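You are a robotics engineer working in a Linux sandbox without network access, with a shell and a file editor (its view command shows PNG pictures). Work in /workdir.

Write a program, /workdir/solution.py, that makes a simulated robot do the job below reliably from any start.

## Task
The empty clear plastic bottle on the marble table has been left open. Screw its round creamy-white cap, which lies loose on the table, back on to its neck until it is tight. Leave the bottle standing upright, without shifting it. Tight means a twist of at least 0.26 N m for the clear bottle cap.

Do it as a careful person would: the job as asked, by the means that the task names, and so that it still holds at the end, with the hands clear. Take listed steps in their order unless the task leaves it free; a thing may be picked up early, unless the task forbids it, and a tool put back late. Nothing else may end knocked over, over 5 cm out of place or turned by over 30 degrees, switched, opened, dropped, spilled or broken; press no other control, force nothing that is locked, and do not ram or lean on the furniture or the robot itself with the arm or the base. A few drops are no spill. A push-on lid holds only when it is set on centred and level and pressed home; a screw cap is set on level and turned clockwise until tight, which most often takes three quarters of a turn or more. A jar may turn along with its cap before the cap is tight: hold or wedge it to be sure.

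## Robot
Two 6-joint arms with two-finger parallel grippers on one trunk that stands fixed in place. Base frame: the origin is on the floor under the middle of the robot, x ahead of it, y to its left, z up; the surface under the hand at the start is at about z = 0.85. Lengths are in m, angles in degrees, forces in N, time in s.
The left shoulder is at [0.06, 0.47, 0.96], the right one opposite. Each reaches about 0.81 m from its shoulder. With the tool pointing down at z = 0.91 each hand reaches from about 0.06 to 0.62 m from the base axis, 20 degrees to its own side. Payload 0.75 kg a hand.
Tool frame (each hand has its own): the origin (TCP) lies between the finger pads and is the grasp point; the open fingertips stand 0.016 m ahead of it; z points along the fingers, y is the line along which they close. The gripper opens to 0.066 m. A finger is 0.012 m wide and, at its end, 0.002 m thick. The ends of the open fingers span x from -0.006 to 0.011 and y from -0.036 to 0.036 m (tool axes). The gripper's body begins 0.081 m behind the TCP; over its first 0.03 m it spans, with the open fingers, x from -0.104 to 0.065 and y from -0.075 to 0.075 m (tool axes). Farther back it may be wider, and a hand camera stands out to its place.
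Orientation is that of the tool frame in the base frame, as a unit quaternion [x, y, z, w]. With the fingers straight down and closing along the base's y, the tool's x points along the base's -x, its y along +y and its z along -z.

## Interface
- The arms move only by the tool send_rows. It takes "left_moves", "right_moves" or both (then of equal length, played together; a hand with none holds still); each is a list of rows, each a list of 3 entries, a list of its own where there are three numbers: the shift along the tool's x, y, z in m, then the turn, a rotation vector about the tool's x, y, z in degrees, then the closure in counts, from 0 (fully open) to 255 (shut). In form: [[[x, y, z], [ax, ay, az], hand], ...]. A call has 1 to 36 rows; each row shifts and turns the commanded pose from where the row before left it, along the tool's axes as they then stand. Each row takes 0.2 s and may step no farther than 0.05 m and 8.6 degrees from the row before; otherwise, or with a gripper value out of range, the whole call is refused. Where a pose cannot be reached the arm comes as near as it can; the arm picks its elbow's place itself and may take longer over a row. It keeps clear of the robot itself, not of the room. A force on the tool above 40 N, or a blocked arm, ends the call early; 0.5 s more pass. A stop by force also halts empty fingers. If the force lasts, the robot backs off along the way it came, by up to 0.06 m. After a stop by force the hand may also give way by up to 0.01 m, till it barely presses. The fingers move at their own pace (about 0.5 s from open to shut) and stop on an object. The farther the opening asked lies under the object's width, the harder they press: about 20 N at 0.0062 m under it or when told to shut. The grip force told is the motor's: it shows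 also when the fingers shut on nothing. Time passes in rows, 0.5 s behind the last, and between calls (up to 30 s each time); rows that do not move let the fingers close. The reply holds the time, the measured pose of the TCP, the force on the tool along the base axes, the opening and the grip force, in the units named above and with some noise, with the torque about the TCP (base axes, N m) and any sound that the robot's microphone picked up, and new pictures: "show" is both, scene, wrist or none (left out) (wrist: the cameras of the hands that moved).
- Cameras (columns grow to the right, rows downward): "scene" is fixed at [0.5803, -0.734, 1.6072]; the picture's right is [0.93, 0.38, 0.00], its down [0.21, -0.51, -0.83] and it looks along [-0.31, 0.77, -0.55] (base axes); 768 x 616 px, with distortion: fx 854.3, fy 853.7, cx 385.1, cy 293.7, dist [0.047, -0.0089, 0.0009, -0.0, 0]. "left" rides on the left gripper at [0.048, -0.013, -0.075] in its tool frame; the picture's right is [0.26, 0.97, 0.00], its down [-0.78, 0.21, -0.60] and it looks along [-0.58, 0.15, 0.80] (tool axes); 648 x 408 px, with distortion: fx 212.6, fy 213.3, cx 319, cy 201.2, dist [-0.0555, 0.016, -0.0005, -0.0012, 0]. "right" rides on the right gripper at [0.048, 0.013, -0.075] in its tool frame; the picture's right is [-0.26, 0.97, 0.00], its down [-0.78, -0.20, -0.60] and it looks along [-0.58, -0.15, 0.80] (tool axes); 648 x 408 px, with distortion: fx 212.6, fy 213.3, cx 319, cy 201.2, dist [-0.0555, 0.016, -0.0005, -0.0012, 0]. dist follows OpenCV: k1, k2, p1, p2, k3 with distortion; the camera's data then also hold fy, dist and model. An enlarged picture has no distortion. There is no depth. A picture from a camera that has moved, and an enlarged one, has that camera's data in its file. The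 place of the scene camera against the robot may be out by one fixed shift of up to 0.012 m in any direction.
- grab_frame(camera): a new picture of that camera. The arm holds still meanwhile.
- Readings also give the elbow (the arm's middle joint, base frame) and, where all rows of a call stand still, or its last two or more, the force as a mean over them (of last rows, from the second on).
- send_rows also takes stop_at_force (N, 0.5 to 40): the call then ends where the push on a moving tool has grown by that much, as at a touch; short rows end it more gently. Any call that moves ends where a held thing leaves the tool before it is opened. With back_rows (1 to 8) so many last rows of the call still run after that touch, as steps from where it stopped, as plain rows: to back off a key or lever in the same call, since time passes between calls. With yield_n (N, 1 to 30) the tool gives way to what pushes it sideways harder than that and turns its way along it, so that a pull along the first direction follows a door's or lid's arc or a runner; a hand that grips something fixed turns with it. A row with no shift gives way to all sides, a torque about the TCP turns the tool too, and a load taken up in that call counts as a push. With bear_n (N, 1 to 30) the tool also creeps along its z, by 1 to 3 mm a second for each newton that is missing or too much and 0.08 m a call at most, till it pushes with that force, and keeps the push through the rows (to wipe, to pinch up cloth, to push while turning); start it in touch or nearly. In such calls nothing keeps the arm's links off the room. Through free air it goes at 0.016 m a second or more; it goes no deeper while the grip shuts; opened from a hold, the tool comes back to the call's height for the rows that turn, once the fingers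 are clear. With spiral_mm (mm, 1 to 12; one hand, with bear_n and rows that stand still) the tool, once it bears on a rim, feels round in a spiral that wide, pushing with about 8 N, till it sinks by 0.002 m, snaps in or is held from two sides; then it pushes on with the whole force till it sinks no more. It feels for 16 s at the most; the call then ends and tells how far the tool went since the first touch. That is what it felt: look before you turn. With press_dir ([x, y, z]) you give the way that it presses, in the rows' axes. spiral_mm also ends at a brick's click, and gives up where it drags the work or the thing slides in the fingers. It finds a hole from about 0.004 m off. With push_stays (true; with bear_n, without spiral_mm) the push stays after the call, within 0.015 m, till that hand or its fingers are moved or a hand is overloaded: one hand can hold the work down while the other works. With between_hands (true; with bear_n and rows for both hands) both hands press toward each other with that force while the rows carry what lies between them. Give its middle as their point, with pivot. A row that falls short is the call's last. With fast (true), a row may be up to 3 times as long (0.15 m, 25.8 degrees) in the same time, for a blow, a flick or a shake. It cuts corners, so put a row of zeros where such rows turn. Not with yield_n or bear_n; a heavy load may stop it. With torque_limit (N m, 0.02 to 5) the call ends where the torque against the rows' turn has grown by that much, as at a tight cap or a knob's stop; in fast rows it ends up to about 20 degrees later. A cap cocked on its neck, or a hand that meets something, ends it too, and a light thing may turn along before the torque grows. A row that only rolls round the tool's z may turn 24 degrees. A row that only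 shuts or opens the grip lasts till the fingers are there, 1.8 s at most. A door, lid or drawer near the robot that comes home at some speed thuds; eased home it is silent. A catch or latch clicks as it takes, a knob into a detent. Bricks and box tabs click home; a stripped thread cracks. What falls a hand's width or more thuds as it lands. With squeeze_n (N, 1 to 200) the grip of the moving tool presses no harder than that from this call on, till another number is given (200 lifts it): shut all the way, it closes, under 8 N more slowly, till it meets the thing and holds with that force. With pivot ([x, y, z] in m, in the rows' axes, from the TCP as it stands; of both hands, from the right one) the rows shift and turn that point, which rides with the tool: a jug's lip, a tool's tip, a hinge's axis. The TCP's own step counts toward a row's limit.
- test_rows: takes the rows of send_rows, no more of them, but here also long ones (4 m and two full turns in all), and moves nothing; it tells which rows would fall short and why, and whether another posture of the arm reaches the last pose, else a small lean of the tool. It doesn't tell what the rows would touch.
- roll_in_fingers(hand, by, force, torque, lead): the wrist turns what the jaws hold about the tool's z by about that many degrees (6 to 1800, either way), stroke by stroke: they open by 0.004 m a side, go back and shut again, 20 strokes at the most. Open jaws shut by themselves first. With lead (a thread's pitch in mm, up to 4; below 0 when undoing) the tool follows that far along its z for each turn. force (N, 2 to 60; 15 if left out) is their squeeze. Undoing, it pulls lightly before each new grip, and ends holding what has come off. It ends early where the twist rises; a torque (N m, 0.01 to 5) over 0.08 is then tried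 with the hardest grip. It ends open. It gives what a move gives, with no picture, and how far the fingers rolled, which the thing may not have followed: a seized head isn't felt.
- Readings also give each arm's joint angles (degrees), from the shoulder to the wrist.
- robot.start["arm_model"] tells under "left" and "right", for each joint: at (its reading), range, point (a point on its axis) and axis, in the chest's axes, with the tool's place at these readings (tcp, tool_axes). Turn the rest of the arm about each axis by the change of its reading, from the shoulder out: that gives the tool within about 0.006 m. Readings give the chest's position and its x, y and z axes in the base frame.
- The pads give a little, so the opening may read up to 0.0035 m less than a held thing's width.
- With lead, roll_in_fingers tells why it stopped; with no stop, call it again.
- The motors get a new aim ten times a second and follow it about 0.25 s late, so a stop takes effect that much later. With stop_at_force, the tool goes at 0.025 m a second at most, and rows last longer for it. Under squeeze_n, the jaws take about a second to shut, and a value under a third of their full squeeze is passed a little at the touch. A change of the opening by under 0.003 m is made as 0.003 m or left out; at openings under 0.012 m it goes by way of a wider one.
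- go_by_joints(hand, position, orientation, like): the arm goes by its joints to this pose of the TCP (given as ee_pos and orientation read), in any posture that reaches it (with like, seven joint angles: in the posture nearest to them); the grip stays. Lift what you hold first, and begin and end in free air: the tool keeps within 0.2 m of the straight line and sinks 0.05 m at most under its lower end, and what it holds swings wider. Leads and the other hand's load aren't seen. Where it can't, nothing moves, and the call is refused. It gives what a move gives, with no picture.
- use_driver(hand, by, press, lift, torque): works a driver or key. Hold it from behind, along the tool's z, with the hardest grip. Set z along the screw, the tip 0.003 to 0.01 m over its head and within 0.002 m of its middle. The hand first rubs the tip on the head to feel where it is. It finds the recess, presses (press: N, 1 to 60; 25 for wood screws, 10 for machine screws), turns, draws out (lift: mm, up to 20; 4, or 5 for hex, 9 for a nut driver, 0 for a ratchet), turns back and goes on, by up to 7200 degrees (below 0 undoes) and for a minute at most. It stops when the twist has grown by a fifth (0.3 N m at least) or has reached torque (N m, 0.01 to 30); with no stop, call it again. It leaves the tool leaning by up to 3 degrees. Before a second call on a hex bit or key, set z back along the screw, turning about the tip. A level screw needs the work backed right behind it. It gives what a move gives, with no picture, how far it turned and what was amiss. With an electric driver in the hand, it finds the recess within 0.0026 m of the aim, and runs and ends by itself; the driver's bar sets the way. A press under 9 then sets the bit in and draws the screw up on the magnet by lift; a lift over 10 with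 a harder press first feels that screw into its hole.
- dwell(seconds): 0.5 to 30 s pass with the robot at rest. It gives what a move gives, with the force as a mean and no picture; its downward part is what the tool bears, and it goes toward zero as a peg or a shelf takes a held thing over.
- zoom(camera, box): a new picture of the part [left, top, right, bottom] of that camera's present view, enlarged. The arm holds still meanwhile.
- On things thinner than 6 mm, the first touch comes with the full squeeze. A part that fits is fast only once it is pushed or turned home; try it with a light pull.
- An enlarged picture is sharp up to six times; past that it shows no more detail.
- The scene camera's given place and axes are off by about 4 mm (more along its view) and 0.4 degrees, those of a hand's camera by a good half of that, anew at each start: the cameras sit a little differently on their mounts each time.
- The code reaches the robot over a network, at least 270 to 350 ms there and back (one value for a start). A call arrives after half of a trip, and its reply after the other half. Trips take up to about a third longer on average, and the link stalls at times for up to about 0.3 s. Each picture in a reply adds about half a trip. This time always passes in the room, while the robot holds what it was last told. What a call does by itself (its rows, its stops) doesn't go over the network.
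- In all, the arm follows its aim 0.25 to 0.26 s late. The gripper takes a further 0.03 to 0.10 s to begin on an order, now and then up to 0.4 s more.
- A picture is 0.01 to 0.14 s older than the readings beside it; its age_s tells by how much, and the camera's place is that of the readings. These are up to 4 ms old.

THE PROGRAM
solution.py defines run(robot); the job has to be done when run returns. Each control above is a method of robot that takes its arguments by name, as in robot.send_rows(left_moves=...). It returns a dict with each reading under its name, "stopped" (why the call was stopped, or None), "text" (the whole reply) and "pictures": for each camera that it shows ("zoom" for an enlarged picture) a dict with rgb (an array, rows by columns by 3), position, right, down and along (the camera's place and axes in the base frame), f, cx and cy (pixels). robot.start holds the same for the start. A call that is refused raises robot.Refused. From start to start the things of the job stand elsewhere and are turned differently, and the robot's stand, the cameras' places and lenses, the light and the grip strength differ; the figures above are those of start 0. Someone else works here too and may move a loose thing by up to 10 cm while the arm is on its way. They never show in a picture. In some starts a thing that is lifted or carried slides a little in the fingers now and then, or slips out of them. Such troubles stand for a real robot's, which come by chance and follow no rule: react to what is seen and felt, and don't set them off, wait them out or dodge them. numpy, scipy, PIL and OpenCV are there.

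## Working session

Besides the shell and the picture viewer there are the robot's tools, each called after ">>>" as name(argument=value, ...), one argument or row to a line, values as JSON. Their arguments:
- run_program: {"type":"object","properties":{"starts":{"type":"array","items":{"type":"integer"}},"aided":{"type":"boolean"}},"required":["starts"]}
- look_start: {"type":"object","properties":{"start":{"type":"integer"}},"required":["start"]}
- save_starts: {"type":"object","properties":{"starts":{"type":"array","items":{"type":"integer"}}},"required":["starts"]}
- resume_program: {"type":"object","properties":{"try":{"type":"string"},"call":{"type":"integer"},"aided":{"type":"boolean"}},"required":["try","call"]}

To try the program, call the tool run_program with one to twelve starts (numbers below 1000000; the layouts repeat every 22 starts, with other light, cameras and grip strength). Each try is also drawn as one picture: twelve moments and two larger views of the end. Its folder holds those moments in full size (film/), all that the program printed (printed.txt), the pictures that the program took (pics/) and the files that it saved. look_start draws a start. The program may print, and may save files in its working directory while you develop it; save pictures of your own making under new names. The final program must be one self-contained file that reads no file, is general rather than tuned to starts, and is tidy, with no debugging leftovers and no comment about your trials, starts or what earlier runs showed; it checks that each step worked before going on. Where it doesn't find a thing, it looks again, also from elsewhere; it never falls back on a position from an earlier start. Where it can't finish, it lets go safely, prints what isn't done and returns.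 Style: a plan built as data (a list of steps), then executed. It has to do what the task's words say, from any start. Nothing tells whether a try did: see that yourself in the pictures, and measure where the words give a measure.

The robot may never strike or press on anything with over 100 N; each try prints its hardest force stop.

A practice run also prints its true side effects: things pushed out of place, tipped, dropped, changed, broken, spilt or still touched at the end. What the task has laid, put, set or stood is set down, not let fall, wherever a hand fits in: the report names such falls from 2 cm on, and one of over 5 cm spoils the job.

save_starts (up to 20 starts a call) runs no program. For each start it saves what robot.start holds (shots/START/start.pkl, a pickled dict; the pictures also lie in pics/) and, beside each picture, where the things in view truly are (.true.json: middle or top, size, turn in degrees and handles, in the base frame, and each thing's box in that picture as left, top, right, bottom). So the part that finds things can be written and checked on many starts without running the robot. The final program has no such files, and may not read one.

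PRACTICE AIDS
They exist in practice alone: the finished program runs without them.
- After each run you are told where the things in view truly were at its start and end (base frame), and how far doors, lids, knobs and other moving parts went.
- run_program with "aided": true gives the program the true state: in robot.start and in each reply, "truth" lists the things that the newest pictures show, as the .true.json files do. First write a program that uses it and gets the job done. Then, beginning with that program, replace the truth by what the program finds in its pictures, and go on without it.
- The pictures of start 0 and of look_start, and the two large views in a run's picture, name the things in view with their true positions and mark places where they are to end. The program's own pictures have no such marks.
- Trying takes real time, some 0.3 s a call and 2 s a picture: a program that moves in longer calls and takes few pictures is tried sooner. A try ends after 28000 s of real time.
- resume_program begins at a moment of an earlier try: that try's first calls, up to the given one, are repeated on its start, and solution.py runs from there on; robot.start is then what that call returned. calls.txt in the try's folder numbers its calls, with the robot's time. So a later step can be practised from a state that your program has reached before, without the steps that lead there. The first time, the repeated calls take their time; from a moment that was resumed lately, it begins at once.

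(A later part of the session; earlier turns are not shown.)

```bash
cd /workdir && dev/final && sed -n 1,440p solution.py
```

```text
once: ['run']
1528 lines; longest 129
"""Screw the loose cap on to the clear bottle.

One hand holds the bottle by its shoulder; the other fetches the cap, sets it on the neck and
turns it tight.  Both things are found by fitting their edges in the pictures.  The bottle, seen
from above, also shows how each hand truly stands, which the motors' readings do not.
Lengths are in m and angles in degrees, unless a name or a comment says otherwise.
"""
from collections import Counter
from contextlib import suppress
from dataclasses import dataclass
from functools import cached_property
from itertools import combinations, product
from typing import Callable

import cv2
import numpy as np
from scipy.spatial import cKDTree
from scipy.spatial.transform import Rotation

UP, FLAT = np.array([0.0, 0.0, 1.0]), np.array([1.0, 1.0, 0.0])
TABLE = 0.85

# Heights over the bottle's foot, and the cap's size.
HOLD_HEIGHT, CAP_SEAT, MOUTH = 0.085, 0.103, 0.112
CAP_HEIGHT, CAP_WIDTH = 0.016, 0.0425
CAP_MIDDLE = CAP_HEIGHT / 2

# Openings of the fingers.
OPEN, AJAR, SHUT = 0.066, 0.057, 0.0


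class Failed(Exception):
    """A step did not work out. `resume` names the step to go on from, if not the usual one."""

    def __init__(self, reason, resume=None):
        super().__init__(reason)
        self.resume = resume


# ---------------------------------------------------------------- geometry

def unit(v):
    return v / np.linalg.norm(v, axis=-1, keepdims=True)


def length(v):
    return float(np.linalg.norm(v))


def turn(vector):
    """Rotation matrix of a rotation vector."""
    return Rotation.from_rotvec(vector, degrees=True).as_matrix()


def turn_vector(matrix):
    return Rotation.from_matrix(matrix).as_rotvec(degrees=True)


def upright(axis):
    """The smallest rotation that makes an axis vertical."""
    return Rotation.align_vectors([UP], [axis])[0].as_matrix()


def tilt_of(axis):
    return float(np.degrees(np.arccos(np.clip(axis[2], -1, 1))))


def bearing(v):
    return float(np.degrees(np.arctan2(v[1], v[0])))


def direction(heading):
    return turn(heading * UP)[:, 0]


def wrap(angle):
    return (angle + 180) % 360 - 180


def hand_axes(heading, lean=0.0, roll=0.0):
    """Fingers down, then tipped forward along the heading by lean, then rolled clockwise."""
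    return turn(heading * UP) @ turn([0, 180 - lean, 0]) @ turn(roll * UP)


def box_points(low, high):
    """Points that fill a box given in mm."""
    sides = [np.linspace(a, b, int(np.ceil((b - a) / 14)) + 1) for a, b in zip(low, high)]
    return np.stack(np.meshgrid(*sides), -1).reshape(-1, 3) / 1000


def gap(tree, points):
    """The least distance from some points to those of a k-d tree, up to 0.1 m."""
    return min(float(tree.query(points, distance_upper_bound=0.1)[0].min()), 0.1)


# ---------------------------------------------------------------- shapes
# A shape is a table of edge points: position, tangent, and a sign that tells which side of the
# edge is the brighter one (0: either).  A round thing's own x axis points at the camera.

def ring(height, radius, count, first=0, last=360, sign=0):
    """Edge points on a level circle, given in mm."""
    angle = np.radians(first + (np.arange(count) + 0.5) / count * (last - first))
    c, s, one = np.cos(angle), np.sin(angle), np.ones(count)
    return np.c_[radius * c / 1000, radius * s / 1000, height * one / 1000, -s, c, 0 * one, sign * one]


def outline(corners, eye, count, sign=0, cut=None):
    """Edge points on the outline of a convex body, without the edges between `cut` corners."""
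    rays = corners - eye
    along = unit(rays.mean(0))
    across = unit(np.cross(along, np.eye(3)[np.argmin(np.abs(along))]))
    flat = np.c_[rays @ across, rays @ np.cross(along, across)] / (rays @ along)[:, None]
    a = cv2.convexHull((flat * 1000).astype(np.float32), returnPoints=False)[:, 0]
    b = np.roll(a, -1)
    if cut is not None:
        keep = ~(cut[a] & cut[b])
        a, b = a[keep], b[keep]
    arc = np.r_[0, np.cumsum(np.linalg.norm(flat[b] - flat[a], axis=1))]
    at = (np.arange(count) + 0.5) / count * arc[-1]
    k = np.searchsorted(arc, at) - 1
    step = corners[b[k]] - corners[a[k]]
    share = (at - arc[k]) / (arc[k + 1] - arc[k])
    return np.c_[corners[a[k]] + step * share[:, None], unit(step), np.full(count, sign)]


BOTTLE_PROFILE = [(0, 33), (1.5, 36.3), (5, 37), (58, 37), (62.5, 36), (66, 34), (89, 19)]
BOTTLE_BODY = np.vstack([ring(h, r, 120)[:, :3] for h, r in BOTTLE_PROFILE])
CAP_BODY = np.vstack([ring(h, r, 120)[:, :3] for h, r in [(0, 21.8), (1, 21.5), (15, 21.4), (16, 20.4)]])
BOTTLE_SKIN = np.vstack([ring(h, np.interp(h, [60, 88], [37, 22]), 24)[:, :3] for h in range(0, 113, 8)])
PALM = np.vstack([box_points(*box) for box in [
    ((-22, -75, -104), (22, 75, -78)),    # rail
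    ((-32, -33, -230), (32, 33, -78)),    # motor and wrist
    ((32, -22, -95), (66, 22, -70)),      # camera
    ((-108, -24, -135), (-32, 24, -81)),  # mount on the other side
]])


def finger_points(opening, side, depths):
    """Points on a finger's cross-sections so many mm behind its tip, in the tool frame."""
    return np.array([[x, side * (opening * 500 + 0.1 * taper + thick), 16 - depth]
                     for depth, taper in zip(depths, np.minimum(depths, 55))
                     for x in (-1 - 0.27 * taper, 4, 9 + 0.22 * taper) for thick in (0, 1.3 + 0.36 * taper)]) / 1000


def hand_body(opening):
    return np.vstack([PALM] + [finger_points(opening, side, range(0, 95, 9)) for side in (1, -1)])


OPEN_HAND, SHUT_HAND = hand_body(OPEN), hand_body(SHUT)


def bottle_edges(eye):
    """Outline, collar, the ring in the base, and the far rim of the mouth."""
    return np.vstack([outline(BOTTLE_BODY, eye, 64), ring(91, 21, 28, -85, 85), ring(95.7, 21, 36),
                      ring(96, 18.5, 20, -80, 80), ring(3, 24.25, 40), ring(112.3, 18.55, 14, 105, 255)])


def neck_edges(eye):
    """What a cap over the mouth leaves in view of the bottle: above all, the near side of its collar."""
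    return np.vstack([outline(BOTTLE_BODY, eye, 40), ring(91, 21, 36, -90, 90), ring(95.5, 21, 20, -80, 80),
                      ring(96, 18.5, 24, -80, 80), ring(3, 24.25, 32)])


def cap_edges(eye):
    """The bright top or the bright rim round the hollow and, as far as the side shows, its ribs and far end."""
    above = eye[2] - CAP_MIDDLE
    if above > 0:
        parts, far_end = [ring(15.6, 21.2, 48, sign=1)], (0, 21.8)
    else:
        parts, far_end = [ring(0, 21.6, 20, sign=-0.4), ring(0, 20.1, 28, sign=0.4)], (15, 21.4)
    count = int(16 * min(1.0, 2 * (eye[0] - 0.022) / max(abs(above), 1e-3)))
    if count > 4:
        ribs = ring(7, 21.8, count, -50, 50)
        ribs[:, 3:6] = UP
        parts += [ribs, ring(*far_end, count, -65, 65)]
    return np.vstack(parts)


def cap_shading_fits(picture, fit):
    """Whether the end that the camera faces is dark within its rim just when it should be the hollow one."""
    hollow = (picture.eye - fit.at(CAP_MIDDLE)) @ fit.axis < 0
    rim, within = (picture.brightness(fit.points(ring(0 if hollow else 16, r, 40)[:, :3])) for r in (20.8, 17.5))
    return (rim - within > 0.2) == hollow


def near_cap_edges(eye):
    """Outline and the edges of the end that shows, for close views in which the hand shades the cap."""
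    parts = [outline(CAP_BODY, eye, 96)]
    if eye[2] < CAP_MIDDLE:
        parts += [ring(0, 21.6, 24, -60, 60, sign=-0.6), ring(0, 20.2, 64, sign=0.6)]
    elif eye[0] > 0.03:
        parts.append(ring(15.5, 21.0, 24, -60, 60))
    return np.vstack(parts)


def finger_edges(eye, opening):
    """Outline of the two dark wedges that are a hand's fingertips, in the tool frame."""
    fingers = [finger_points(opening, side, (0, 35)) for side in (1, -1)]
    return np.vstack([outline(corners, eye, 60, sign=0.4, cut=corners[:, 2] < 0) for corners in fingers])


@dataclass(frozen=True)
class Thing:
    name: str
    edges: Callable
    key: float           # height of its clearest edges
    middle: float        # height of its middle
    size: float          # radius of a ball that holds it
    sure: float          # edge score from which a fit counts
    lies: tuple = (UP,)  # the ways its axis may point when it rests on the table
    shading_fits: Callable = lambda picture, fit: True


BOTTLE = Thing('bottle', bottle_edges, key=0.09, middle=0.058, size=0.055, sure=0.36)
NEAR_BOTTLE = Thing('bottle', bottle_edges, key=0.09, middle=0.058, size=0.055, sure=0.22)
NECK = Thing('bottle', neck_edges, key=0.09, middle=0.07, size=0.045, sure=0.13)
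CAP = Thing('cap', cap_edges, key=CAP_HEIGHT, middle=CAP_MIDDLE, size=0.026, sure=0.56,
            lies=(UP, -UP), shading_fits=cap_shading_fits)
NEAR_CAP = Thing('cap', near_cap_edges, key=CAP_HEIGHT, middle=CAP_MIDDLE, size=0.026, sure=0.38)


# ---------------------------------------------------------------- fitting shapes to pictures

TILE = 0.09  # over so wide a patch a shape looks much the same


class Picture:
    """A picture with its camera, and the directions of its edges."""

    def __init__(self, data, eye, axes, contrast=0.001):
        self.data, self.eye, self.axes, self.contrast = data, eye, axes, contrast
        self.grey = np.log(data['rgb'].astype(np.float32).mean(2) + 25)
        self.fields, self.mask = {}, np.ones_like(self.grey)

    def pixel(self, points):
        d = self.data
        p = ((np.asarray(points) - self.eye) @ self.axes.T).astype(np.float32)
        depth = np.maximum(p[..., 2], 1e-3)
        a, b = p[..., 0] / depth, p[..., 1] / depth
        if 'dist' in d:
            k1, k2, p1, p2, _ = (float(k) for k in d['dist'])
            r = np.minimum(a * a + b * b, 4)
            k = 1 + r * (k1 + k2 * r)
            a, b = a * k + 2 * p1 * a * b + p2 * (r + 2 * a * a), b * k + p1 * (r + 2 * b * b) + 2 * p2 * a * b
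        return np.stack([a * d['f'] + d['cx'], b * d.get('fy', d['f']) + d['cy']], -1).astype(np.float32)

    def shows(self, points):
        pixels = self.pixel(points)
        return ((pixels > 0) & (pixels < self.grey.shape[::-1])).all(-1)

    def brightness(self, points):
        return float(np.median(cv2.remap(self.grey, self.pixel(points)[None], None, cv2.INTER_LINEAR)))

    def scale(self, point):
        """Pixels per metre at a point."""
        return self.data['f'] / max((point - self.eye) @ self.axes[2], 0.02)

    def hide(self, points):
        """Leave out the edges of a convex thing that stands in the way."""
        hull = cv2.convexHull(self.pixel(points)).round().astype(np.int32)
        cv2.fillConvexPoly(self.mask, hull, 0)
        cv2.polylines(self.mask, [hull], True, 0, 9)

    def field(self, spread):
        """Edge directions without and with their sign; a faint edge counts nearly like a strong one."""
        spread = round(spread * 2) / 2
        if not self.fields:
            smooth = cv2.GaussianBlur(self.grey, (0, 0), 1.0)
            gx, gy = cv2.Sobel(smooth, cv2.CV_32F, 1, 0), cv2.Sobel(smooth, cv2.CV_32F, 0, 1)
            size = np.hypot(gx, gy) + 1e-9
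            weight = self.mask / (size + 2 * np.median(size) + self.contrast)
            layers = [(gx * gx - gy * gy) / size, 2 * gx * gy / size, gx, gy]
            self.fields[0] = (np.dstack(layers) * weight[..., None]).astype(np.float32)
        if spread not in self.fields:
            self.fields[spread] = cv2.GaussianBlur(self.fields[0], (0, 0), spread)
        return self.fields[spread]

    def support(self, edges, origins, frames, spread):
        """For each of some like poses of a shape: how well the picture's edges follow it, up to 1."""
        pixels = self.pixel(origins[:, None] + edges[:, :3] @ frames)
        seen = cv2.remap(self.field(spread), pixels, None, cv2.INTER_LINEAR)
        mid = len(origins) // 2
        ahead = (edges[:, :3] + 3e-4 * edges[:, 3:6]) @ (frames if frames.ndim == 2 else frames[mid])
        tx, ty = unit(self.pixel(origins[mid] + ahead) - pixels[mid] + 1e-6).T
        sign, either = edges[:, 6], 1 - np.abs(edges[:, 6])
        wanted = np.c_[either * (ty * ty - tx * tx), either * -2 * tx * ty, sign * ty, -sign * tx]
        return seen.reshape(len(origins), -1) @ wanted.ravel().astype(np.float32) / len(edges)


@dataclass
class Fit:
    foot: np.ndarray
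    axis: np.ndarray = None
    score: float = 0.0

    def at(self, height):
        return self.foot + height * self.axis

    def points(self, body):
        return self.foot + body @ upright(self.axis)

    def upended(self):
        return self.axis[2] < 0

    def settled(self):
        """This pose of the cap with its axis set straight up or down."""
        axis = -UP if self.upended() else UP
        return Fit(self.at(CAP_MIDDLE) - CAP_MIDDLE * axis, axis)

    def ground(self):
        """The point under the cap's middle, level with its lowest one."""
        return self.at(CAP_MIDDLE) - (CAP_MIDDLE * abs(self.axis[2]) + CAP_WIDTH / 2 * length(self.axis[:2])) * UP


def resting(place, axis):
    """The pose of a thing that rests on a place; only the cap's axis may point elsewhere than up."""
    return Fit(place - Fit(np.zeros(3), axis).ground(), axis)


def best_first(fits):
    return sorted(fits, key=lambda fit: -fit.score)


def facing(foot, axis, eye):
    """Axes, as rows, of a round thing whose x points at the camera."""
    x = eye - foot
    x = unit(x - (x * axis).sum(-1, keepdims=True) * axis)
    return np.stack([x, np.cross(axis, x), np.broadcast_to(axis, x.shape)], -2)


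def climb(score, start, spread, seed=0, count=240, rounds=9):
    """Maximise a score by the cross-entropy method."""
    random = np.random.default_rng(seed)
    mean, root = np.array(start, float), np.diag(spread)
    for _ in range(rounds):
        tries = mean + random.standard_normal((count, len(mean))) @ root.T
        tries[count // 2] = mean
        best = tries[np.argsort(-score(tries))[:count // 8]]
        mean = best.mean(0)
        root = np.linalg.cholesky(0.7 * np.cov(best.T) + 0.3 * root @ root.T + 1e-16 * np.eye(len(mean)))
    return mean, float(score(mean[None])[0])


def refine(picture, thing, fit, doubt, blur, seed=0):
    """Improve a pose. `doubt` is how far it may be off across the view, along it, and in tilt."""
    frame = facing(fit.foot, fit.axis, picture.eye)
    edges = thing.edges(frame @ (picture.eye - fit.foot))
    centre = fit.at(thing.key)
    ray = unit(centre - picture.eye)
    shifts = np.array([frame[1], np.cross(ray, frame[1]), ray])

    def pose(x):
        axis = unit(fit.axis + x[..., 3:] @ frame[:2])
        return centre + x[..., :3] @ shifts - thing.key * axis, axis

    def score(x):
        feet, axes = pose(x)
        return picture.support(edges, feet, facing(feet, axes, picture.eye), blur)

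    across, along, tilt = doubt
    best, value = climb(score, np.zeros(5), [across, across, along, np.radians(tilt), np.radians(tilt)], seed)
    return Fit(*pose(best), value)


def fit_near(picture, thing, guess, doubt, tries=4):
    """The best pose near a guess, coarse to fine."""
    blur = max(1.0, 0.0007 * picture.scale(guess.foot))
    fine = (0.0007, min(doubt[1], 0.002), min(doubt[2], 1.0))
    coarse = [refine(picture, thing, guess, doubt, blur, seed) for seed in range(tries)]
    return best_first(refine(picture, thing, fit, fine, 0.5) for fit in coarse)[0]


def matches(picture, thing, pose):
    """The three poses that look most like the thing, among those shifted from a pose across its axis."""
    cells = np.arange(-TILE / 2, TILE / 2, 0.003)
    feet = pose.points(np.stack(np.meshgrid(cells, cells, [0]), -1).reshape(-1, 3))
    if picture.shows(feet[::29]).any():
        frame = facing(pose.foot, pose.axis, picture.eye)
        edges = thing.edges(frame @ (picture.eye - pose.foot))
        values = picture.support(edges, feet, frame, 0.0015 * picture.scale(pose.foot))
        for _ in range(3):
            best = np.argmax(values)
            yield Fit(feet[best], pose.axis, values[best])
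            values[np.linalg.norm(feet - feet[best], axis=1) < 0.015] = -1


def likely_poses(picture, thing, centre, reach, most):
    """The poses on the table round a centre that look most like the thing: so many for each way that it may lie."""
    count = int(np.ceil(reach / TILE - 0.5))
    places = [centre + [TILE * i, TILE * j, 0] for i, j in product(range(-count, count + 1), repeat=2)]
    return [fit for axis in thing.lies
            for fit in best_first(f for place in places for f in matches(picture, thing, resting(place, axis)))[:most]]


def fit_fingers(pictures, position, axes, opening, doubt):
    """The pose of a hand whose fingertips the pictures show, and the fit's score."""
    shapes = [finger_edges(axes.T @ (picture.eye - position), opening) for picture in pictures]

    def scorer(blur):
        def score(x):
            frames = np.swapaxes(turn(x[:, 3:]) @ axes, 1, 2)
            values = [p.support(s, position + x[:, :3], frames, blur) for p, s in zip(pictures, shapes)]
            return np.mean(values, 0) - 2e-4 * (x[:, 3:] ** 2).sum(1)
        return score

    fits = []
    for seed in range(8):
        x, _ = climb(scorer(10), np.zeros(6), [doubt] * 3 + [1] * 3, seed, count=500)
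        x, _ = climb(scorer(3), x, [0.001] * 3 + [1.5] * 3, seed)
        fits.append(climb(scorer(1), x, [0.0004] * 3 + [0.7] * 3, seed))
    x, score = max(fits, key=lambda fit: fit[1])
    return position + x[:3], turn(x[3:]) @ axes, score


class TableMap:
    """The parts of the table that have been seen bare: it is white, and the things on it are darker or coloured."""

    def __init__(self):
        xs, ys = np.arange(0.1, 0.8, 0.01), np.arange(-0.6, 0.6, 0.01)
        self.cells = np.stack(np.meshgrid(xs, ys, [TABLE]), -1).reshape(-1, 3)
        self.bare = np.zeros(len(self.cells), bool)

    def add(self, picture):
        rays = self.cells - picture.eye
        seen = picture.shows(self.cells) & (np.hypot(*rays[:, :2].T) < -1.4 * rays[:, 2])
        if seen.any():
            columns, rows = picture.pixel(self.cells[seen]).astype(int).T
            white = cv2.medianBlur(np.ascontiguousarray(picture.data['rgb'].min(2)), 5)[rows, columns]
            self.bare[seen] |= white > 0.6 * np.percentile(white, 90)

    def clutter(self, cap):
        """A k-d tree of the (x, y) that may be taken up by something other than the cap."""
        others = np.linalg.norm(self.cells - cap.ground(), axis=1) > 0.045
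        return cKDTree(self.cells[~self.bare & others, :2])


# ---------------------------------------------------------------- the robot

class Link:
    """The robot, with its newest readings."""
```

```bash
cd /workdir && cat src/p4.py
```

```text
# ---------------------------------------------------------------- planning

GRASP = np.array([0.0, 0.0, 0.012])      # the point of the tool that goes on the cap's axis to turn it,
PINCH = np.array([0.003, 0.0, 0.008])    # the one that goes to its middle to carry it,
FINGERTIP = np.array([0.004, 0.0, 0.016])  # and the one that goes on its top to draw it along
CARRY_LEANS = range(0, 31, 3)            # a hand that leans more hardly sees the neck
TABLE_LEANS = range(0, 49, 12)           # a hand that leans more has its camera near the table
MEETING = np.array([0.26, 0.0, TABLE + 0.28])  # where one hand passes the cap to the other


def grasp_pose(point, tool_point, heading, lean, floor):
    """The pose with a point of the tool on a point, raised as far as keeps the fingertips over a floor."""
    axes = hand_axes(heading, lean)
    position = point - axes @ tool_point
    lowest = min(position[2] + axes[2] @ [x, 0, 0.016] for x in (-0.001, 0.011))
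    return position + max(floor - lowest, 0) * UP, axes


def pinch_pose(cap, heading, lean):
    return grasp_pose(cap.at(CAP_MIDDLE), PINCH, heading, lean, floor=cap.ground()[2] + 0.006)


def screw_pose(foot, heading, lean):
    return grasp_pose(foot, GRASP, heading, lean, floor=foot[2] + 0.0035)


def drag_pose(cap, bottle, grasp):
    """The pose with the fingertips on the cap's top, on the side away from the bottle."""
    axes = hand_axes(grasp.heading, grasp.lean, grasp.roll)
    return cap.ground() + CAP_HEIGHT * UP + 0.007 * unit((cap.foot - bottle) * FLAT) - axes @ FINGERTIP, axes


def hold_pose(arm, bottle, standoff=0.0, height=HOLD_HEIGHT):
    """The pose of a level hand that is so far short of the bottle's axis."""
    heading = arm.heading(bottle)
    return bottle + height * UP - standoff * direction(heading), hand_axes(heading, 88)


def lookout(arm, bottle, lean):
    """Where a carried cap leaves the hand's camera a view of the bottle."""
    return bottle + (MOUTH + 0.03) * UP + (0.025 - 0.001 * lean) * direction(arm.heading(bottle))


def roll_range(arm):
    """The rolls that keep a hand's camera mount away from the other hand's side."""
    return (-165, -5) if arm.side == 'left' else (5, 165)


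@dataclass(order=True)
class Grasp:
    cost: float
    heading: float
    lean: float
    roll: float = 0.0


@dataclass
class Move:
    """A way to bring the cap to a better place or lie: 'drag', 'carry', or 'pass' from hand to hand."""
    cost: float
    kind: str
    arm: Arm
    grasp: Grasp
    result: Fit
    setting: Grasp = None


class Planner:
    """Finds grasps and strokes within the arms' reach that keep clear of the bottle, the clutter and each other."""

    def __init__(self, arms, bottle, clutter):
        self.arms, self.bottle, self.clutter = arms, bottle, clutter
        self.skin = cKDTree(bottle + BOTTLE_SKIN)
        self.strokes = {worker: self.stroke(worker, holder) for worker, holder in (arms, arms[::-1])}

    def stroke(self, worker, holder):
        """Lean, and first and last heading, of a stroke: a roll, or a leaning hand's swing round the neck."""
        position, axes = hold_pose(holder, self.bottle)
        if holder.posture_for(position, axes, margin=4) is None:
            return None
        holding = cKDTree(position + OPEN_HAND @ axes.T)
        seat, heading = self.bottle + CAP_SEAT * UP, worker.heading(self.bottle)
        away = 1 if worker.side == 'left' else -1
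        swings = [(lean, *sorted((away * start, away * (start + 50)))) for lean in range(6, 50, 2) for start in (0, 10, 20)]
        for lean, first, last in [(0, *roll_range(worker)), *swings]:
            poses = [screw_pose(seat, heading - swivel, lean) for swivel in np.linspace(first, last, 9)]
            if all(worker.reaches(at + 0.016 * UP, axes) for at, axes in poses):
                if lean == 0 or min(gap(holding, at + PALM @ axes.T) for at, axes in poses) > 0.012:
                    return lean, heading - first, heading - last
        return None

    def crowding(self, points):
        """A cost for coming near the bottle or low over clutter; infinite for touching the bottle."""
        room = gap(self.skin, points)
        low = points[points[:, 2] < TABLE + 0.07, :2]
        over_clutter = (self.clutter.query(low, distance_upper_bound=0.01)[0] < 0.01).sum()
        return np.inf if room < 0.008 else 2000 * max(0.024 - room, 0) + over_clutter / 2

    def grasp(self, arm, cap, leans):
        """The best grasp of a cap on the table, or None."""
        straight, best = arm.heading(cap.foot), None
        for plain in sorted(Grasp(lean + abs(swivel) / 8, straight + swivel, lean)
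                            for swivel, lean in product(range(-160, 161, 10), leans)):
            if best and best.cost <= plain.cost:
                break
            position, axes = pinch_pose(cap, plain.heading, plain.lean)
            way_in = [position - back * axes[:, 2] for back in (0, 0.03)]
            if all(arm.reaches(at, axes) for at in way_in):
                cost = plain.cost + self.crowding(np.vstack([at + OPEN_HAND @ axes.T for at in way_in]))
                if cost < (best.cost if best else np.inf) and arm.posture_for(position, axes) is not None:
                    best = Grasp(cost, plain.heading, plain.lean)
        return best

    def fetch(self, arm, cap):
        """The best grasp of an upright cap in which a hand can also set it on and screw it down, or None."""
        if cap.upended() or self.strokes[arm] is None:
            return None
        heading = arm.heading(self.bottle)
        leans = [lean for lean in CARRY_LEANS
                 if arm.reaches(*pinch_pose(Fit(lookout(arm, self.bottle, lean), UP), heading, lean))]
        return self.grasp(arm, cap, leans)

    def worker(self, cap):
        """The cost of the job for the hand that does it more easily, and that hand; or (inf, None)."""
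        costs = [(grasp.cost + 1.5 * self.strokes[arm][0] + 10 * bool(self.strokes[arm][0]), arm)
                 for arm in self.arms if (grasp := self.fetch(arm, cap))]
        return min(costs, key=lambda pair: pair[0], default=(np.inf, None))

    def free_places(self, cap):
        """Places on bare table, at some distance from the bottle, with the cost of the job from each."""
        places = np.array([[x, y, TABLE] for x in np.arange(0.2, 0.6, 0.02) for y in np.arange(-0.36, 0.37, 0.02)])
        room = np.minimum(self.clutter.query(places[:, :2])[0], np.linalg.norm(places - self.bottle, axis=1) - 0.06)
        chosen = []
        for place in places[np.argsort(-room)][:(room > 0.05).sum()]:
            if all(length(place - other) > 0.05 for other in chosen):
                chosen.append(place)
        costs = [self.worker(Fit(place, UP))[0] + 30 * length(place - cap.ground()) for place in chosen]
        return [(place, cost) for place, cost in zip(chosen, costs) if cost < np.inf]

    def carries(self, cap):
        """Ways to pinch the cap and set it down upright in a better place; an upended one changes hands for that."""
        places = self.free_places(cap)
        for arm, other in (self.arms, self.arms[::-1]):
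            grasps = [grasp for lean in TABLE_LEANS if (grasp := self.grasp(arm, cap, [lean]))]
            for (place, worth), lean in product(places if grasps else [], TABLE_LEANS):
                setting = self.grasp(other if cap.upended() else arm, Fit(place, UP), [lean])
                for grasp in grasps if setting else []:
                    tilt = lean if cap.upended() else lean - grasp.lean
                    if abs(tilt) < 40:
                        axis = turn(setting.heading * UP) @ turn([0, -tilt, 0]) @ UP
                        cost = grasp.cost + setting.cost / 2 + worth + 2 * abs(tilt)
                        yield Move(cost, 'pass' if cap.upended() else 'carry', arm, grasp, resting(place, axis), setting)

    def drags(self, cap):
        """Ways to draw the cap away from the bottle, with the shut fingertips on its top."""
        away = bearing(cap.foot - self.bottle)
        ends = [resting(cap.ground() + 0.06 * direction(away + swerve), cap.axis) for swerve in range(-90, 91, 15)]
        ends = [(end, min(self.worker(end)[0], 200) - 300 * length(end.foot - self.bottle))
                for end in ends if self.clutter.query(end.foot[:2])[0] > 0.035]
        for arm, swivel, lean, roll in product(self.arms, range(-60, 61, 20), range(0, 41, 5), range(-150, 151, 15)):
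            grasp = Grasp(lean + abs(roll) / 20, arm.heading(cap.foot) + swivel, lean, roll)
            position, axes = drag_pose(cap, self.bottle, grasp)
            body = position + SHUT_HAND @ axes.T
            if (arm.reaches(position + 0.02 * UP, axes) and body[:len(PALM), 2].min() > TABLE + 0.025
                    and self.crowding(body) < np.inf and arm.posture_for(position, axes, margin=25) is not None):
                for end, worth in ends:
                    way = end.foot - cap.foot
                    if arm.reaches(position + way, axes):
                        cost = 60 + grasp.cost + max(self.crowding(body + k * way) for k in (0, 0.5, 1)) + worth
                        yield Move(cost, 'drag', arm, grasp, end)

    def move(self, cap):
        """The best move of a cap that cannot be fetched as it lies, or None."""
        moves = list(self.carries(cap))
        if length(cap.ground() - self.bottle) < 0.11:
            moves += self.drags(cap)
        return min((move for move in moves if move.cost < np.inf), key=lambda move: move.cost, default=None)

    @staticmethod
    def views(arm, bottle, fingers, other_hand):
        """Two poses of a hand, far apart, that both show the bottle and the other hand's fingers."""
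        obstacle, towards, views = cKDTree(other_hand), (fingers.mean(0) - bottle) * FLAT, []
        for share, height, roll in product((0, 0.3, 0.6), (0.17, 0.2), range(-165, 166, 15)):
            position, axes = arm.pointing_at(bottle + height * UP + share * towards, roll=roll)
            if gap(obstacle, position + OPEN_HAND @ axes.T) > 0.025:
                seen = sum(arm.camera.share_seen(p, position, axes) for p in (fingers, bottle + BOTTLE_SKIN))
                views.append((seen - 3 * height, position + 0.048 * axes[:, 0], (position, axes)))
        if len(views) < 2:
            raise Failed('there is no room to look at the holding hand')
        pair = max(combinations(views, 2), key=lambda v: v[0][0] + v[1][0] + 10 * min(length(v[0][1] - v[1][1]), 0.07))
        DBG('views', [(round(v[0], 2), v[2][0] - bottle) for v in pair], length(pair[0][1] - pair[1][1]))  #DBG
        return [view[2] for view in pair]
```

>>> run_program(
  starts=[121,122,123,124,125,126,127,128,129,130,131],
)

```text
start 121: the program ran to its end; ended at 364 s after 263 calls; force stops 1, the hardest at 40 N; side effects: none; picture: runs/058_start121/film.png
truly, at the start (base frame, m): clear bottle middle [0.354, -0.112, 0.906], turned -106.0 degrees; clear bottle cap middle [0.47, -0.04, 0.858], turned -90.0 degrees; scale tare button middle [0.544, 0.015, 0.869], slid to -0.0 (shut 0.0, open 0.002); clean paper cup middle [0.55, 0.25, 0.892], turned -80.0 degrees; steel plate middle [0.583, -0.253, 0.864], turned -90.0 degrees; steel plate middle [0.583, -0.252, 0.86], turned -90.0 degrees; short stirring stick middle [0.55, -0.419, 0.896], turned -3.0 degrees; mint-stained paper cup middle [0.545, -0.416, 0.892], turned -90.0 degrees; scale middle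 [0.63, 0.07, 0.859], turned -90.0 degrees; clean paper cup middle [0.54, 0.345, 0.892], turned -125.0 degrees
truly, at the end (base frame, m): clear bottle middle [0.424, -0.107, 0.906], turned -104.0 degrees; clear bottle cap middle [0.424, -0.107, 0.957], turned 13.0 degrees; clean paper cup middle [0.54, 0.345, 0.892], turned -125.0 degrees; clean paper cup middle [0.55, 0.25, 0.892], turned -80.0 degrees; short stirring stick middle [0.55, -0.419, 0.896], turned -3.0 degrees; mint-stained paper cup middle [0.545, -0.416, 0.892], turned -90.0 degrees; clean paper cup middle [0.55, 0.44, 0.892], turned -40.0 degrees; steel plate middle [0.583, -0.253, 0.864], turned -90.0 degrees; steel plate middle [0.583, -0.252, 0.86], turned -90.0 degrees
truly, parts that move: scale tare button slides from 0 (shut) to 2 (open) mm: -0 at the start, -0 to -0 on the way, -0 at the end
Could not look the bottle over: the bottle is not where it was.
Could not choose the hands: the cap is not in the fingers.
The cap is tight on the upright bottle.

start 122: the program ran to its end; ended at 683 s after 438 calls; force stops 0; side effects: none; picture: runs/058_start122/film.png
truly, at the start (base frame, m): clear bottle middle [0.287, 0.007, 0.906], turned -57.0 degrees; clear bottle cap middle [0.47, 0.06, 0.858], turned -90.0 degrees; scale tare button middle [0.544, 0.115, 0.869], slid to -0.0 (shut 0.0, open 0.002); steel plate middle [0.583, -0.153, 0.864], turned -90.0 degrees; steel plate middle [0.583, -0.152, 0.86], turned -90.0 degrees; short stirring stick middle [0.55, -0.319, 0.896], turned -3.0 degrees; mint-stained paper cup middle [0.544, -0.316, 0.892], turned -90.0 degrees; clean paper cup middle [0.55, 0.35, 0.892], turned -80.0 degrees; scale middle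 [0.63, 0.17, 0.859], turned -90.0 degrees
truly, at the end (base frame, m): clear bottle middle [0.296, 0.019, 0.906], turned -56.0 degrees; mint-stained paper cup middle [0.544, -0.316, 0.892], turned -90.0 degrees; clean paper cup middle [0.55, 0.35, 0.892], turned -80.0 degrees; clear bottle cap middle [0.481, 0.066, 0.858], turned -90.0 degrees; clean paper cup middle [0.54, 0.445, 0.892], turned -125.0 degrees; scale tare button middle [0.544, 0.115, 0.869], slid to -0.0 (shut 0.0, open 0.002)
truly, parts that move: scale tare button slides from 0 (shut) to 2 (open) mm: -0 at the start, -0 to -0 on the way, -0 at the end
Could not hold the bottle: the fingers did not get the bottle by its shoulder.
Could not line up the holding hand: the holding hand is not to be seen beside the bottle.
Could not hold the bottle: the fingers did not get the bottle by its shoulder.
Could not line up the holding hand: the holding hand is not to be seen beside the bottle.
Could not line up the holding hand: the holding hand is not to be seen beside the bottle.
Could not line up the holding hand: the holding hand is not to be seen beside the bottle.
Could not line up the holding hand: the holding hand is not to be seen beside the bottle.
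Not done: line up the holding hand, pick up the cap, carry the cap to the bottle, hold the bottle, set the cap on the neck, screw the cap tight, let go, check the result, withdraw the hands.

start 123: the program ran to its end; ended at 280 s after 199 calls; force stops 0; side effects: none; picture: runs/058_start123/film.png
truly, at the start (base frame, m): clear bottle middle [0.336, 0.031, 0.906], turned -7.0 degrees; clear bottle cap middle [0.52, 0.01, 0.858], turned -90.0 degrees; clean paper cup middle [0.6, 0.3, 0.892], turned -80.0 degrees; scale tare button middle [0.594, 0.065, 0.869], slid to -0.0 (shut 0.0, open 0.002); clean paper cup middle [0.59, 0.395, 0.892], turned -125.0 degrees; steel plate middle [0.633, -0.203, 0.864], turned -90.0 degrees; steel plate middle [0.633, -0.202, 0.86], turned -90.0 degrees; scale middle [0.68, 0.12, 0.859], turned -90.0 degrees
truly, at the end (base frame, m): clear bottle middle [0.398, 0.057, 0.906], turned -9.0 degrees; clear bottle cap middle [0.398, 0.057, 0.957], turned 6.0 degrees; clean paper cup middle [0.6, 0.3, 0.892], turned -80.0 degrees; mint-stained paper cup middle [0.594, -0.366, 0.892], turned -90.0 degrees; clean paper cup middle [0.59, 0.395, 0.892], turned -125.0 degrees
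truly, parts that move: scale tare button slides from 0 (shut) to 2 (open) mm: -0 at the start, -0 to -0 on the way, -0 at the end
Could not look the bottle over: the bottle is not where it was.
The cap is tight on the upright bottle.

start 124: the program ran to its end; ended at 258 s after 172 calls; force stops 0; side effects: none; picture: runs/058_start124/film.png
truly, at the start (base frame, m): clear bottle middle [0.326, -0.063, 0.906], turned 173.0 degrees; clear bottle cap middle [0.52, 0.01, 0.858], turned -90.0 degrees; steel plate middle [0.633, -0.203, 0.864], turned -90.0 degrees; scale tare button middle [0.594, 0.065, 0.869], slid to -0.0 (shut 0.0, open 0.002); steel plate middle [0.633, -0.202, 0.86], turned -90.0 degrees; short stirring stick middle [0.6, -0.369, 0.896], turned -3.0 degrees; mint-stained paper cup middle [0.594, -0.366, 0.892], turned -90.0 degrees; clean paper cup middle [0.6, 0.3, 0.892], turned -80.0 degrees
truly, at the end (base frame, m): clear bottle middle [0.325, -0.066, 0.906], turned 173.0 degrees; clear bottle cap middle [0.325, -0.066, 0.957], turned 0.0 degrees; clean paper cup middle [0.6, 0.3, 0.892], turned -80.0 degrees; short stirring stick middle [0.6, -0.369, 0.896], turned -3.0 degrees; mint-stained paper cup middle [0.594, -0.366, 0.892], turned -90.0 degrees; clean paper cup middle [0.59, 0.395, 0.892], turned -125.0 degrees
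truly, parts that move: scale tare button slides from 0 (shut) to 2 (open) mm: -0 at the start, -0 to -0 on the way, -0 at the end
The cap is tight on the upright bottle.

start 125: the program ran to its end; ended at 268 s after 195 calls; force stops 1, the hardest at 40 N; side effects: none; picture: runs/058_start125/film.png
truly, at the start (base frame, m): clear bottle middle [0.306, -0.032, 0.906], turned 92.0 degrees; clear bottle cap middle [0.47, 0.01, 0.858], turned -90.0 degrees; scale tare button middle [0.544, 0.065, 0.869], slid to -0.0 (shut 0.0, open 0.002); steel plate middle [0.583, -0.203, 0.864], turned -90.0 degrees; steel plate middle [0.583, -0.202, 0.86], turned -90.0 degrees; short stirring stick middle [0.55, -0.369, 0.896], turned -3.0 degrees; mint-stained paper cup middle [0.545, -0.366, 0.892], turned -90.0 degrees; clean paper cup middle [0.55, 0.3, 0.892], turned -80.0 degrees; purple-stained paper cup middle [0.643, -0.333, 0.892], turned -90.0 degrees; scale middle [0.63, 0.12, 0.859], turned -90.0 degrees
truly, at the end (base frame, m): clear bottle middle [0.368, -0.101, 0.906], turned 92.0 degrees; clear bottle cap middle [0.368, -0.101, 0.957], turned 7.0 degrees; clean paper cup middle [0.55, 0.3, 0.892], turned -80.0 degrees; clean paper cup middle [0.54, 0.395, 0.892], turned -125.0 degrees; mint-stained paper cup middle [0.545, -0.366, 0.892], turned -90.0 degrees; clean paper cup middle [0.55, 0.49, 0.892], turned -40.0 degrees; steel plate middle [0.583, -0.203, 0.864], turned -90.0 degrees; scale tare button middle [0.544, 0.065, 0.869], slid to -0.0 (shut 0.0, open 0.002); steel plate middle [0.583, -0.202, 0.86], turned -90.0 degrees
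truly, parts that move: scale tare button slides from 0 (shut) to 2 (open) mm: -0 at the start, -0 to -0 on the way, -0 at the end
Could not look the bottle over: the bottle is not where it was.
The cap is tight on the upright bottle.

start 126: the program ran to its end; ended at 266 s after 187 calls; force stops 0; side effects: none; picture: runs/058_start126/film.png
truly, at the start (base frame, m): clear bottle middle [0.402, -0.127, 0.906], turned 113.0 degrees; short stirring stick middle [0.55, -0.369, 0.896], turned -3.0 degrees; mint-stained paper cup middle [0.545, -0.366, 0.892], turned -90.0 degrees; purple-stained paper cup middle [0.643, -0.333, 0.892], turned -90.0 degrees; clear bottle cap middle [0.47, 0.01, 0.858], turned -90.0 degrees; orange-stained paper cup middle [0.637, -0.406, 0.892], turned -90.0 degrees; steel plate middle [0.583, -0.203, 0.864], turned -90.0 degrees; steel plate middle [0.583, -0.202, 0.86], turned -90.0 degrees; cream-stained stirring stick middle [0.659, -0.465, 0.903], turned 179.0 degrees; marbled stirring stick middle [0.691, -0.374, 0.906], turned 157.0 degrees; scale tare button middle [0.544, 0.065, 0.869], slid to -0.0 (shut 0.0, open 0.002); cream-stained paper cup middle [0.671, -0.469, 0.892], turned -90.0 degrees; pink-stained paper cup middle [0.703, -0.374, 0.892], turned -90.0 degrees; pink-smeared stirring stick middle [0.726, -0.3, 0.913], turned 161.0 degrees; yellow-stained stirring stick middle [0.725, -0.471, 0.929], turned -83.0 degrees; mint-stained stirring stick middle [0.745, -0.328, 0.91], turned -60.0 degrees
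truly, at the end (base frame, m): clear bottle middle [0.404, -0.129, 0.906], turned 111.0 degrees; clear bottle cap middle [0.404, -0.129, 0.957], turned -16.0 degrees; clean paper cup middle [0.55, 0.3, 0.892], turned -80.0 degrees; clean paper cup middle [0.54, 0.395, 0.892], turned -125.0 degrees; mint-stained paper cup middle [0.545, -0.366, 0.892], turned -90.0 degrees; clean paper cup middle [0.55, 0.49, 0.892], turned -40.0 degrees; steel plate middle [0.583, -0.203, 0.864], turned -90.0 degrees; steel plate middle [0.583, -0.202, 0.86], turned -90.0 degrees; scale tare button middle [0.544, 0.065, 0.869], slid to -0.0 (shut 0.0, open 0.002)
truly, parts that move: scale tare button slides from 0 (shut) to 2 (open) mm: -0 at the start, -0 to -0 on the way, -0 at the end
The cap is tight on the upright bottle.

start 127: the program ran to its end; ended at 115 s after 97 calls; force stops 0; side effects: none; picture: runs/058_start127/film.png
truly, at the start (base frame, m): clear bottle middle [0.338, -0.158, 0.906], turned 126.0 degrees; clear bottle cap middle [0.52, -0.04, 0.858], turned -90.0 degrees; short stirring stick middle [0.6, -0.419, 0.896], turned -3.0 degrees; mint-stained paper cup middle [0.594, -0.416, 0.892], turned -90.0 degrees; steel plate middle [0.633, -0.253, 0.864], turned -90.0 degrees; scale tare button middle [0.594, 0.015, 0.869], slid to -0.0 (shut 0.0, open 0.002); steel plate middle [0.633, -0.252, 0.86], turned -90.0 degrees; purple-stained paper cup middle [0.693, -0.383, 0.892], turned -90.0 degrees; clean paper cup middle [0.6, 0.25, 0.892], turned -80.0 degrees; orange-stained paper cup middle [0.687, -0.456, 0.892], turned -90.0 degrees; scale middle [0.68, 0.07, 0.859], turned -90.0 degrees
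truly, at the end (base frame, m): clear bottle middle [0.338, -0.158, 0.906], turned 126.0 degrees; clean paper cup middle [0.59, 0.345, 0.892], turned -125.0 degrees; clean paper cup middle [0.6, 0.25, 0.892], turned -80.0 degrees
truly, parts that move: scale tare button slides from 0 (shut) to 2 (open) mm: -0 at the start, -0 to -0 on the way, -0 at the end
Could not choose the hands: as the things stand, the hands cannot both hold the bottle and bring the cap.
Could not choose the hands: as the things stand, the hands cannot both hold the bottle and bring the cap.
Could not choose the hands: as the things stand, the hands cannot both hold the bottle and bring the cap.
Could not choose the hands: as the things stand, the hands cannot both hold the bottle and bring the cap.
Could not choose the hands: as the things stand, the hands cannot both hold the bottle and bring the cap.
Not done: choose the hands, look the bottle over, measure the neck, line up the holding hand, pick up the cap, carry the cap to the bottle, hold the bottle, set the cap on the neck, screw the cap tight, let go, check the result, withdraw the hands.

start 128: the program ran to its end; ended at 234 s after 174 calls; force stops 0; side effects: none; picture: runs/058_start128/film.png
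truly, at the start (base frame, m): clear bottle middle [0.402, -0.084, 0.906], turned 37.0 degrees; clear bottle cap middle [0.47, 0.06, 0.858], turned -90.0 degrees; scale tare button middle [0.544, 0.115, 0.869], slid to -0.0 (shut 0.0, open 0.002); short stirring stick middle [0.55, -0.319, 0.896], turned -3.0 degrees; mint-stained paper cup middle [0.545, -0.316, 0.892], turned -90.0 degrees; steel plate middle [0.583, -0.153, 0.864], turned -90.0 degrees; steel plate middle [0.583, -0.152, 0.86], turned -90.0 degrees; purple-stained paper cup middle [0.643, -0.283, 0.892], turned -90.0 degrees; clean paper cup middle [0.55, 0.35, 0.892], turned -80.0 degrees; scale middle [0.63, 0.17, 0.859], turned -90.0 degrees; orange-stained paper cup middle [0.637, -0.356, 0.892], turned -90.0 degrees; marbled stirring stick middle [0.691, -0.324, 0.906], turned 157.0 degrees
truly, at the end (base frame, m): clear bottle middle [0.402, -0.089, 0.906], turned 36.0 degrees; clear bottle cap middle [0.402, -0.089, 0.96], turned -85.0 degrees; clean paper cup middle [0.55, 0.35, 0.892], turned -80.0 degrees; short stirring stick middle [0.55, -0.319, 0.896], turned -3.0 degrees; clean paper cup middle [0.54, 0.445, 0.892], turned -125.0 degrees; mint-stained paper cup middle [0.545, -0.316, 0.892], turned -90.0 degrees; scale tare button middle [0.544, 0.115, 0.869], slid to -0.0 (shut 0.0, open 0.002)
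truly, parts that move: scale tare button slides from 0 (shut) to 2 (open) mm: -0 at the start, -0 to -0 on the way, -0 at the end
Could not screw the cap tight: the cap does not sit level on the neck.
Could not screw the cap tight: the cap does not sit level on the neck.
Could not screw the cap tight: the cap does not sit level on the neck.
Could not screw the cap tight: the cap does not sit level on the neck.
Could not screw the cap tight: the cap does not sit level on the neck.
Not done: screw the cap tight, let go, check the result, withdraw the hands.

start 129: the program ran to its end; ended at 277 s after 182 calls; force stops 0; side effects: none; picture: runs/058_start129/film.png
truly, at the start (base frame, m): clear bottle middle [0.302, 0.01, 0.906], turned 41.0 degrees; clear bottle cap middle [0.47, 0.01, 0.858], turned -90.0 degrees; steel plate middle [0.583, -0.203, 0.864], turned -90.0 degrees; scale tare button middle [0.544, 0.065, 0.869], slid to -0.0 (shut 0.0, open 0.002); steel plate middle [0.583, -0.202, 0.86], turned -90.0 degrees; short stirring stick middle [0.55, -0.369, 0.896], turned -3.0 degrees; mint-stained paper cup middle [0.545, -0.366, 0.892], turned -90.0 degrees; clean paper cup middle [0.55, 0.3, 0.892], turned -80.0 degrees; purple-stained paper cup middle [0.643, -0.333, 0.892], turned -90.0 degrees; scale middle [0.63, 0.12, 0.859], turned -90.0 degrees; orange-stained paper cup middle [0.637, -0.406, 0.892], turned -90.0 degrees
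truly, at the end (base frame, m): clear bottle middle [0.304, 0.013, 0.906], turned 42.0 degrees; clear bottle cap middle [0.304, 0.013, 0.957], turned -35.0 degrees; mint-stained paper cup middle [0.545, -0.366, 0.892], turned -90.0 degrees; clean paper cup middle [0.55, 0.3, 0.892], turned -80.0 degrees; clean paper cup middle [0.54, 0.395, 0.892], turned -125.0 degrees; steel plate middle [0.583, -0.203, 0.864], turned -90.0 degrees; steel plate middle [0.583, -0.202, 0.86], turned -90.0 degrees
truly, parts that move: scale tare button slides from 0 (shut) to 2 (open) mm: -0 at the start, -0 to -0 on the way, -0 at the end
The cap is tight on the upright bottle.

start 130: the program ran to its end; ended at 639 s after 436 calls; force stops 0; side effects: clear bottle was pushed out of place; picture: runs/058_start130/film.png
truly, at the start (base frame, m): clear bottle middle [0.395, 0.004, 0.906], turned 99.0 degrees; clear bottle cap middle [0.47, 0.11, 0.858], turned -90.0 degrees; scale tare button middle [0.544, 0.165, 0.869], slid to -0.0 (shut 0.0, open 0.002); clean paper cup middle [0.55, 0.4, 0.892], turned -80.0 degrees; scale middle [0.63, 0.22, 0.859], turned -90.0 degrees; clean paper cup middle [0.54, 0.495, 0.892], turned -125.0 degrees; steel plate middle [0.583, -0.103, 0.864], turned -90.0 degrees; steel plate middle [0.583, -0.102, 0.86], turned -90.0 degrees; short stirring stick middle [0.55, -0.269, 0.896], turned -3.0 degrees; mint-stained paper cup middle [0.544, -0.266, 0.892], turned -90.0 degrees; clean stirring stick middle [0.675, 0.42, 0.855], turned -88.0 degrees; clean stirring stick middle [0.693, 0.417, 0.855], turned -90.0 degrees
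truly, at the end (base frame, m): clear bottle middle [0.47, -0.014, 0.906], turned 12.0 degrees; short stirring stick middle [0.55, -0.269, 0.896], turned -3.0 degrees; clear bottle cap middle [0.47, -0.014, 0.957], turned -88.0 degrees; mint-stained paper cup middle [0.544, -0.266, 0.892], turned -90.0 degrees; clean paper cup middle [0.55, 0.4, 0.892], turned -80.0 degrees; scale tare button middle [0.544, 0.165, 0.869], slid to -0.0 (shut 0.0, open 0.002); clean paper cup middle [0.54, 0.495, 0.892], turned -125.0 degrees
truly, parts that move: scale tare button slides from 0 (shut) to 2 (open) mm: -0 at the start, -0 to -0 on the way, -0 at the end
Could not measure the neck: the bottle is not where it was.
Could not screw the cap tight: the fingers did not get the cap on the neck.
Could not screw the cap tight: the fingers did not get the cap on the neck.
Could not screw the cap tight: the fingers did not get the bottle by its shoulder.
Could not screw the cap tight: the fingers did not get the bottle by its shoulder.
Could not screw the cap tight: the fingers did not get the bottle by its shoulder.
Not done: screw the cap tight, let go, check the result, withdraw the hands.

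start 131: the program ran to its end; ended at 264 s after 187 calls; force stops 1, the hardest at 40 N; side effects: none; picture: runs/058_start131/film.png
truly, at the start (base frame, m): clear bottle middle [0.412, -0.172, 0.906], turned 129.0 degrees; clear bottle cap middle [0.52, -0.04, 0.858], turned -90.0 degrees; scale tare button middle [0.594, 0.015, 0.869], slid to -0.0 (shut 0.0, open 0.002); clean paper cup middle [0.6, 0.25, 0.892], turned -80.0 degrees; scale middle [0.68, 0.07, 0.859], turned -90.0 degrees; steel plate middle [0.633, -0.253, 0.864], turned -90.0 degrees
truly, at the end (base frame, m): clear bottle middle [0.415, -0.173, 0.906], turned 128.0 degrees; clear bottle cap middle [0.415, -0.173, 0.957], turned 2.0 degrees; clean paper cup middle [0.59, 0.345, 0.892], turned -125.0 degrees; clean paper cup middle [0.6, 0.25, 0.892], turned -80.0 degrees; mint-stained paper cup middle [0.595, -0.416, 0.892], turned -90.0 degrees
truly, parts that move: scale tare button slides from 0 (shut) to 2 (open) mm: -0 at the start, -0 to -0 on the way, -0 at the end
The cap is tight on the upright bottle.
```

```bash
cd /workdir && cp solution.py dev/final_058.py && dev/mk x1
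```

```text
1626 solution.py
```

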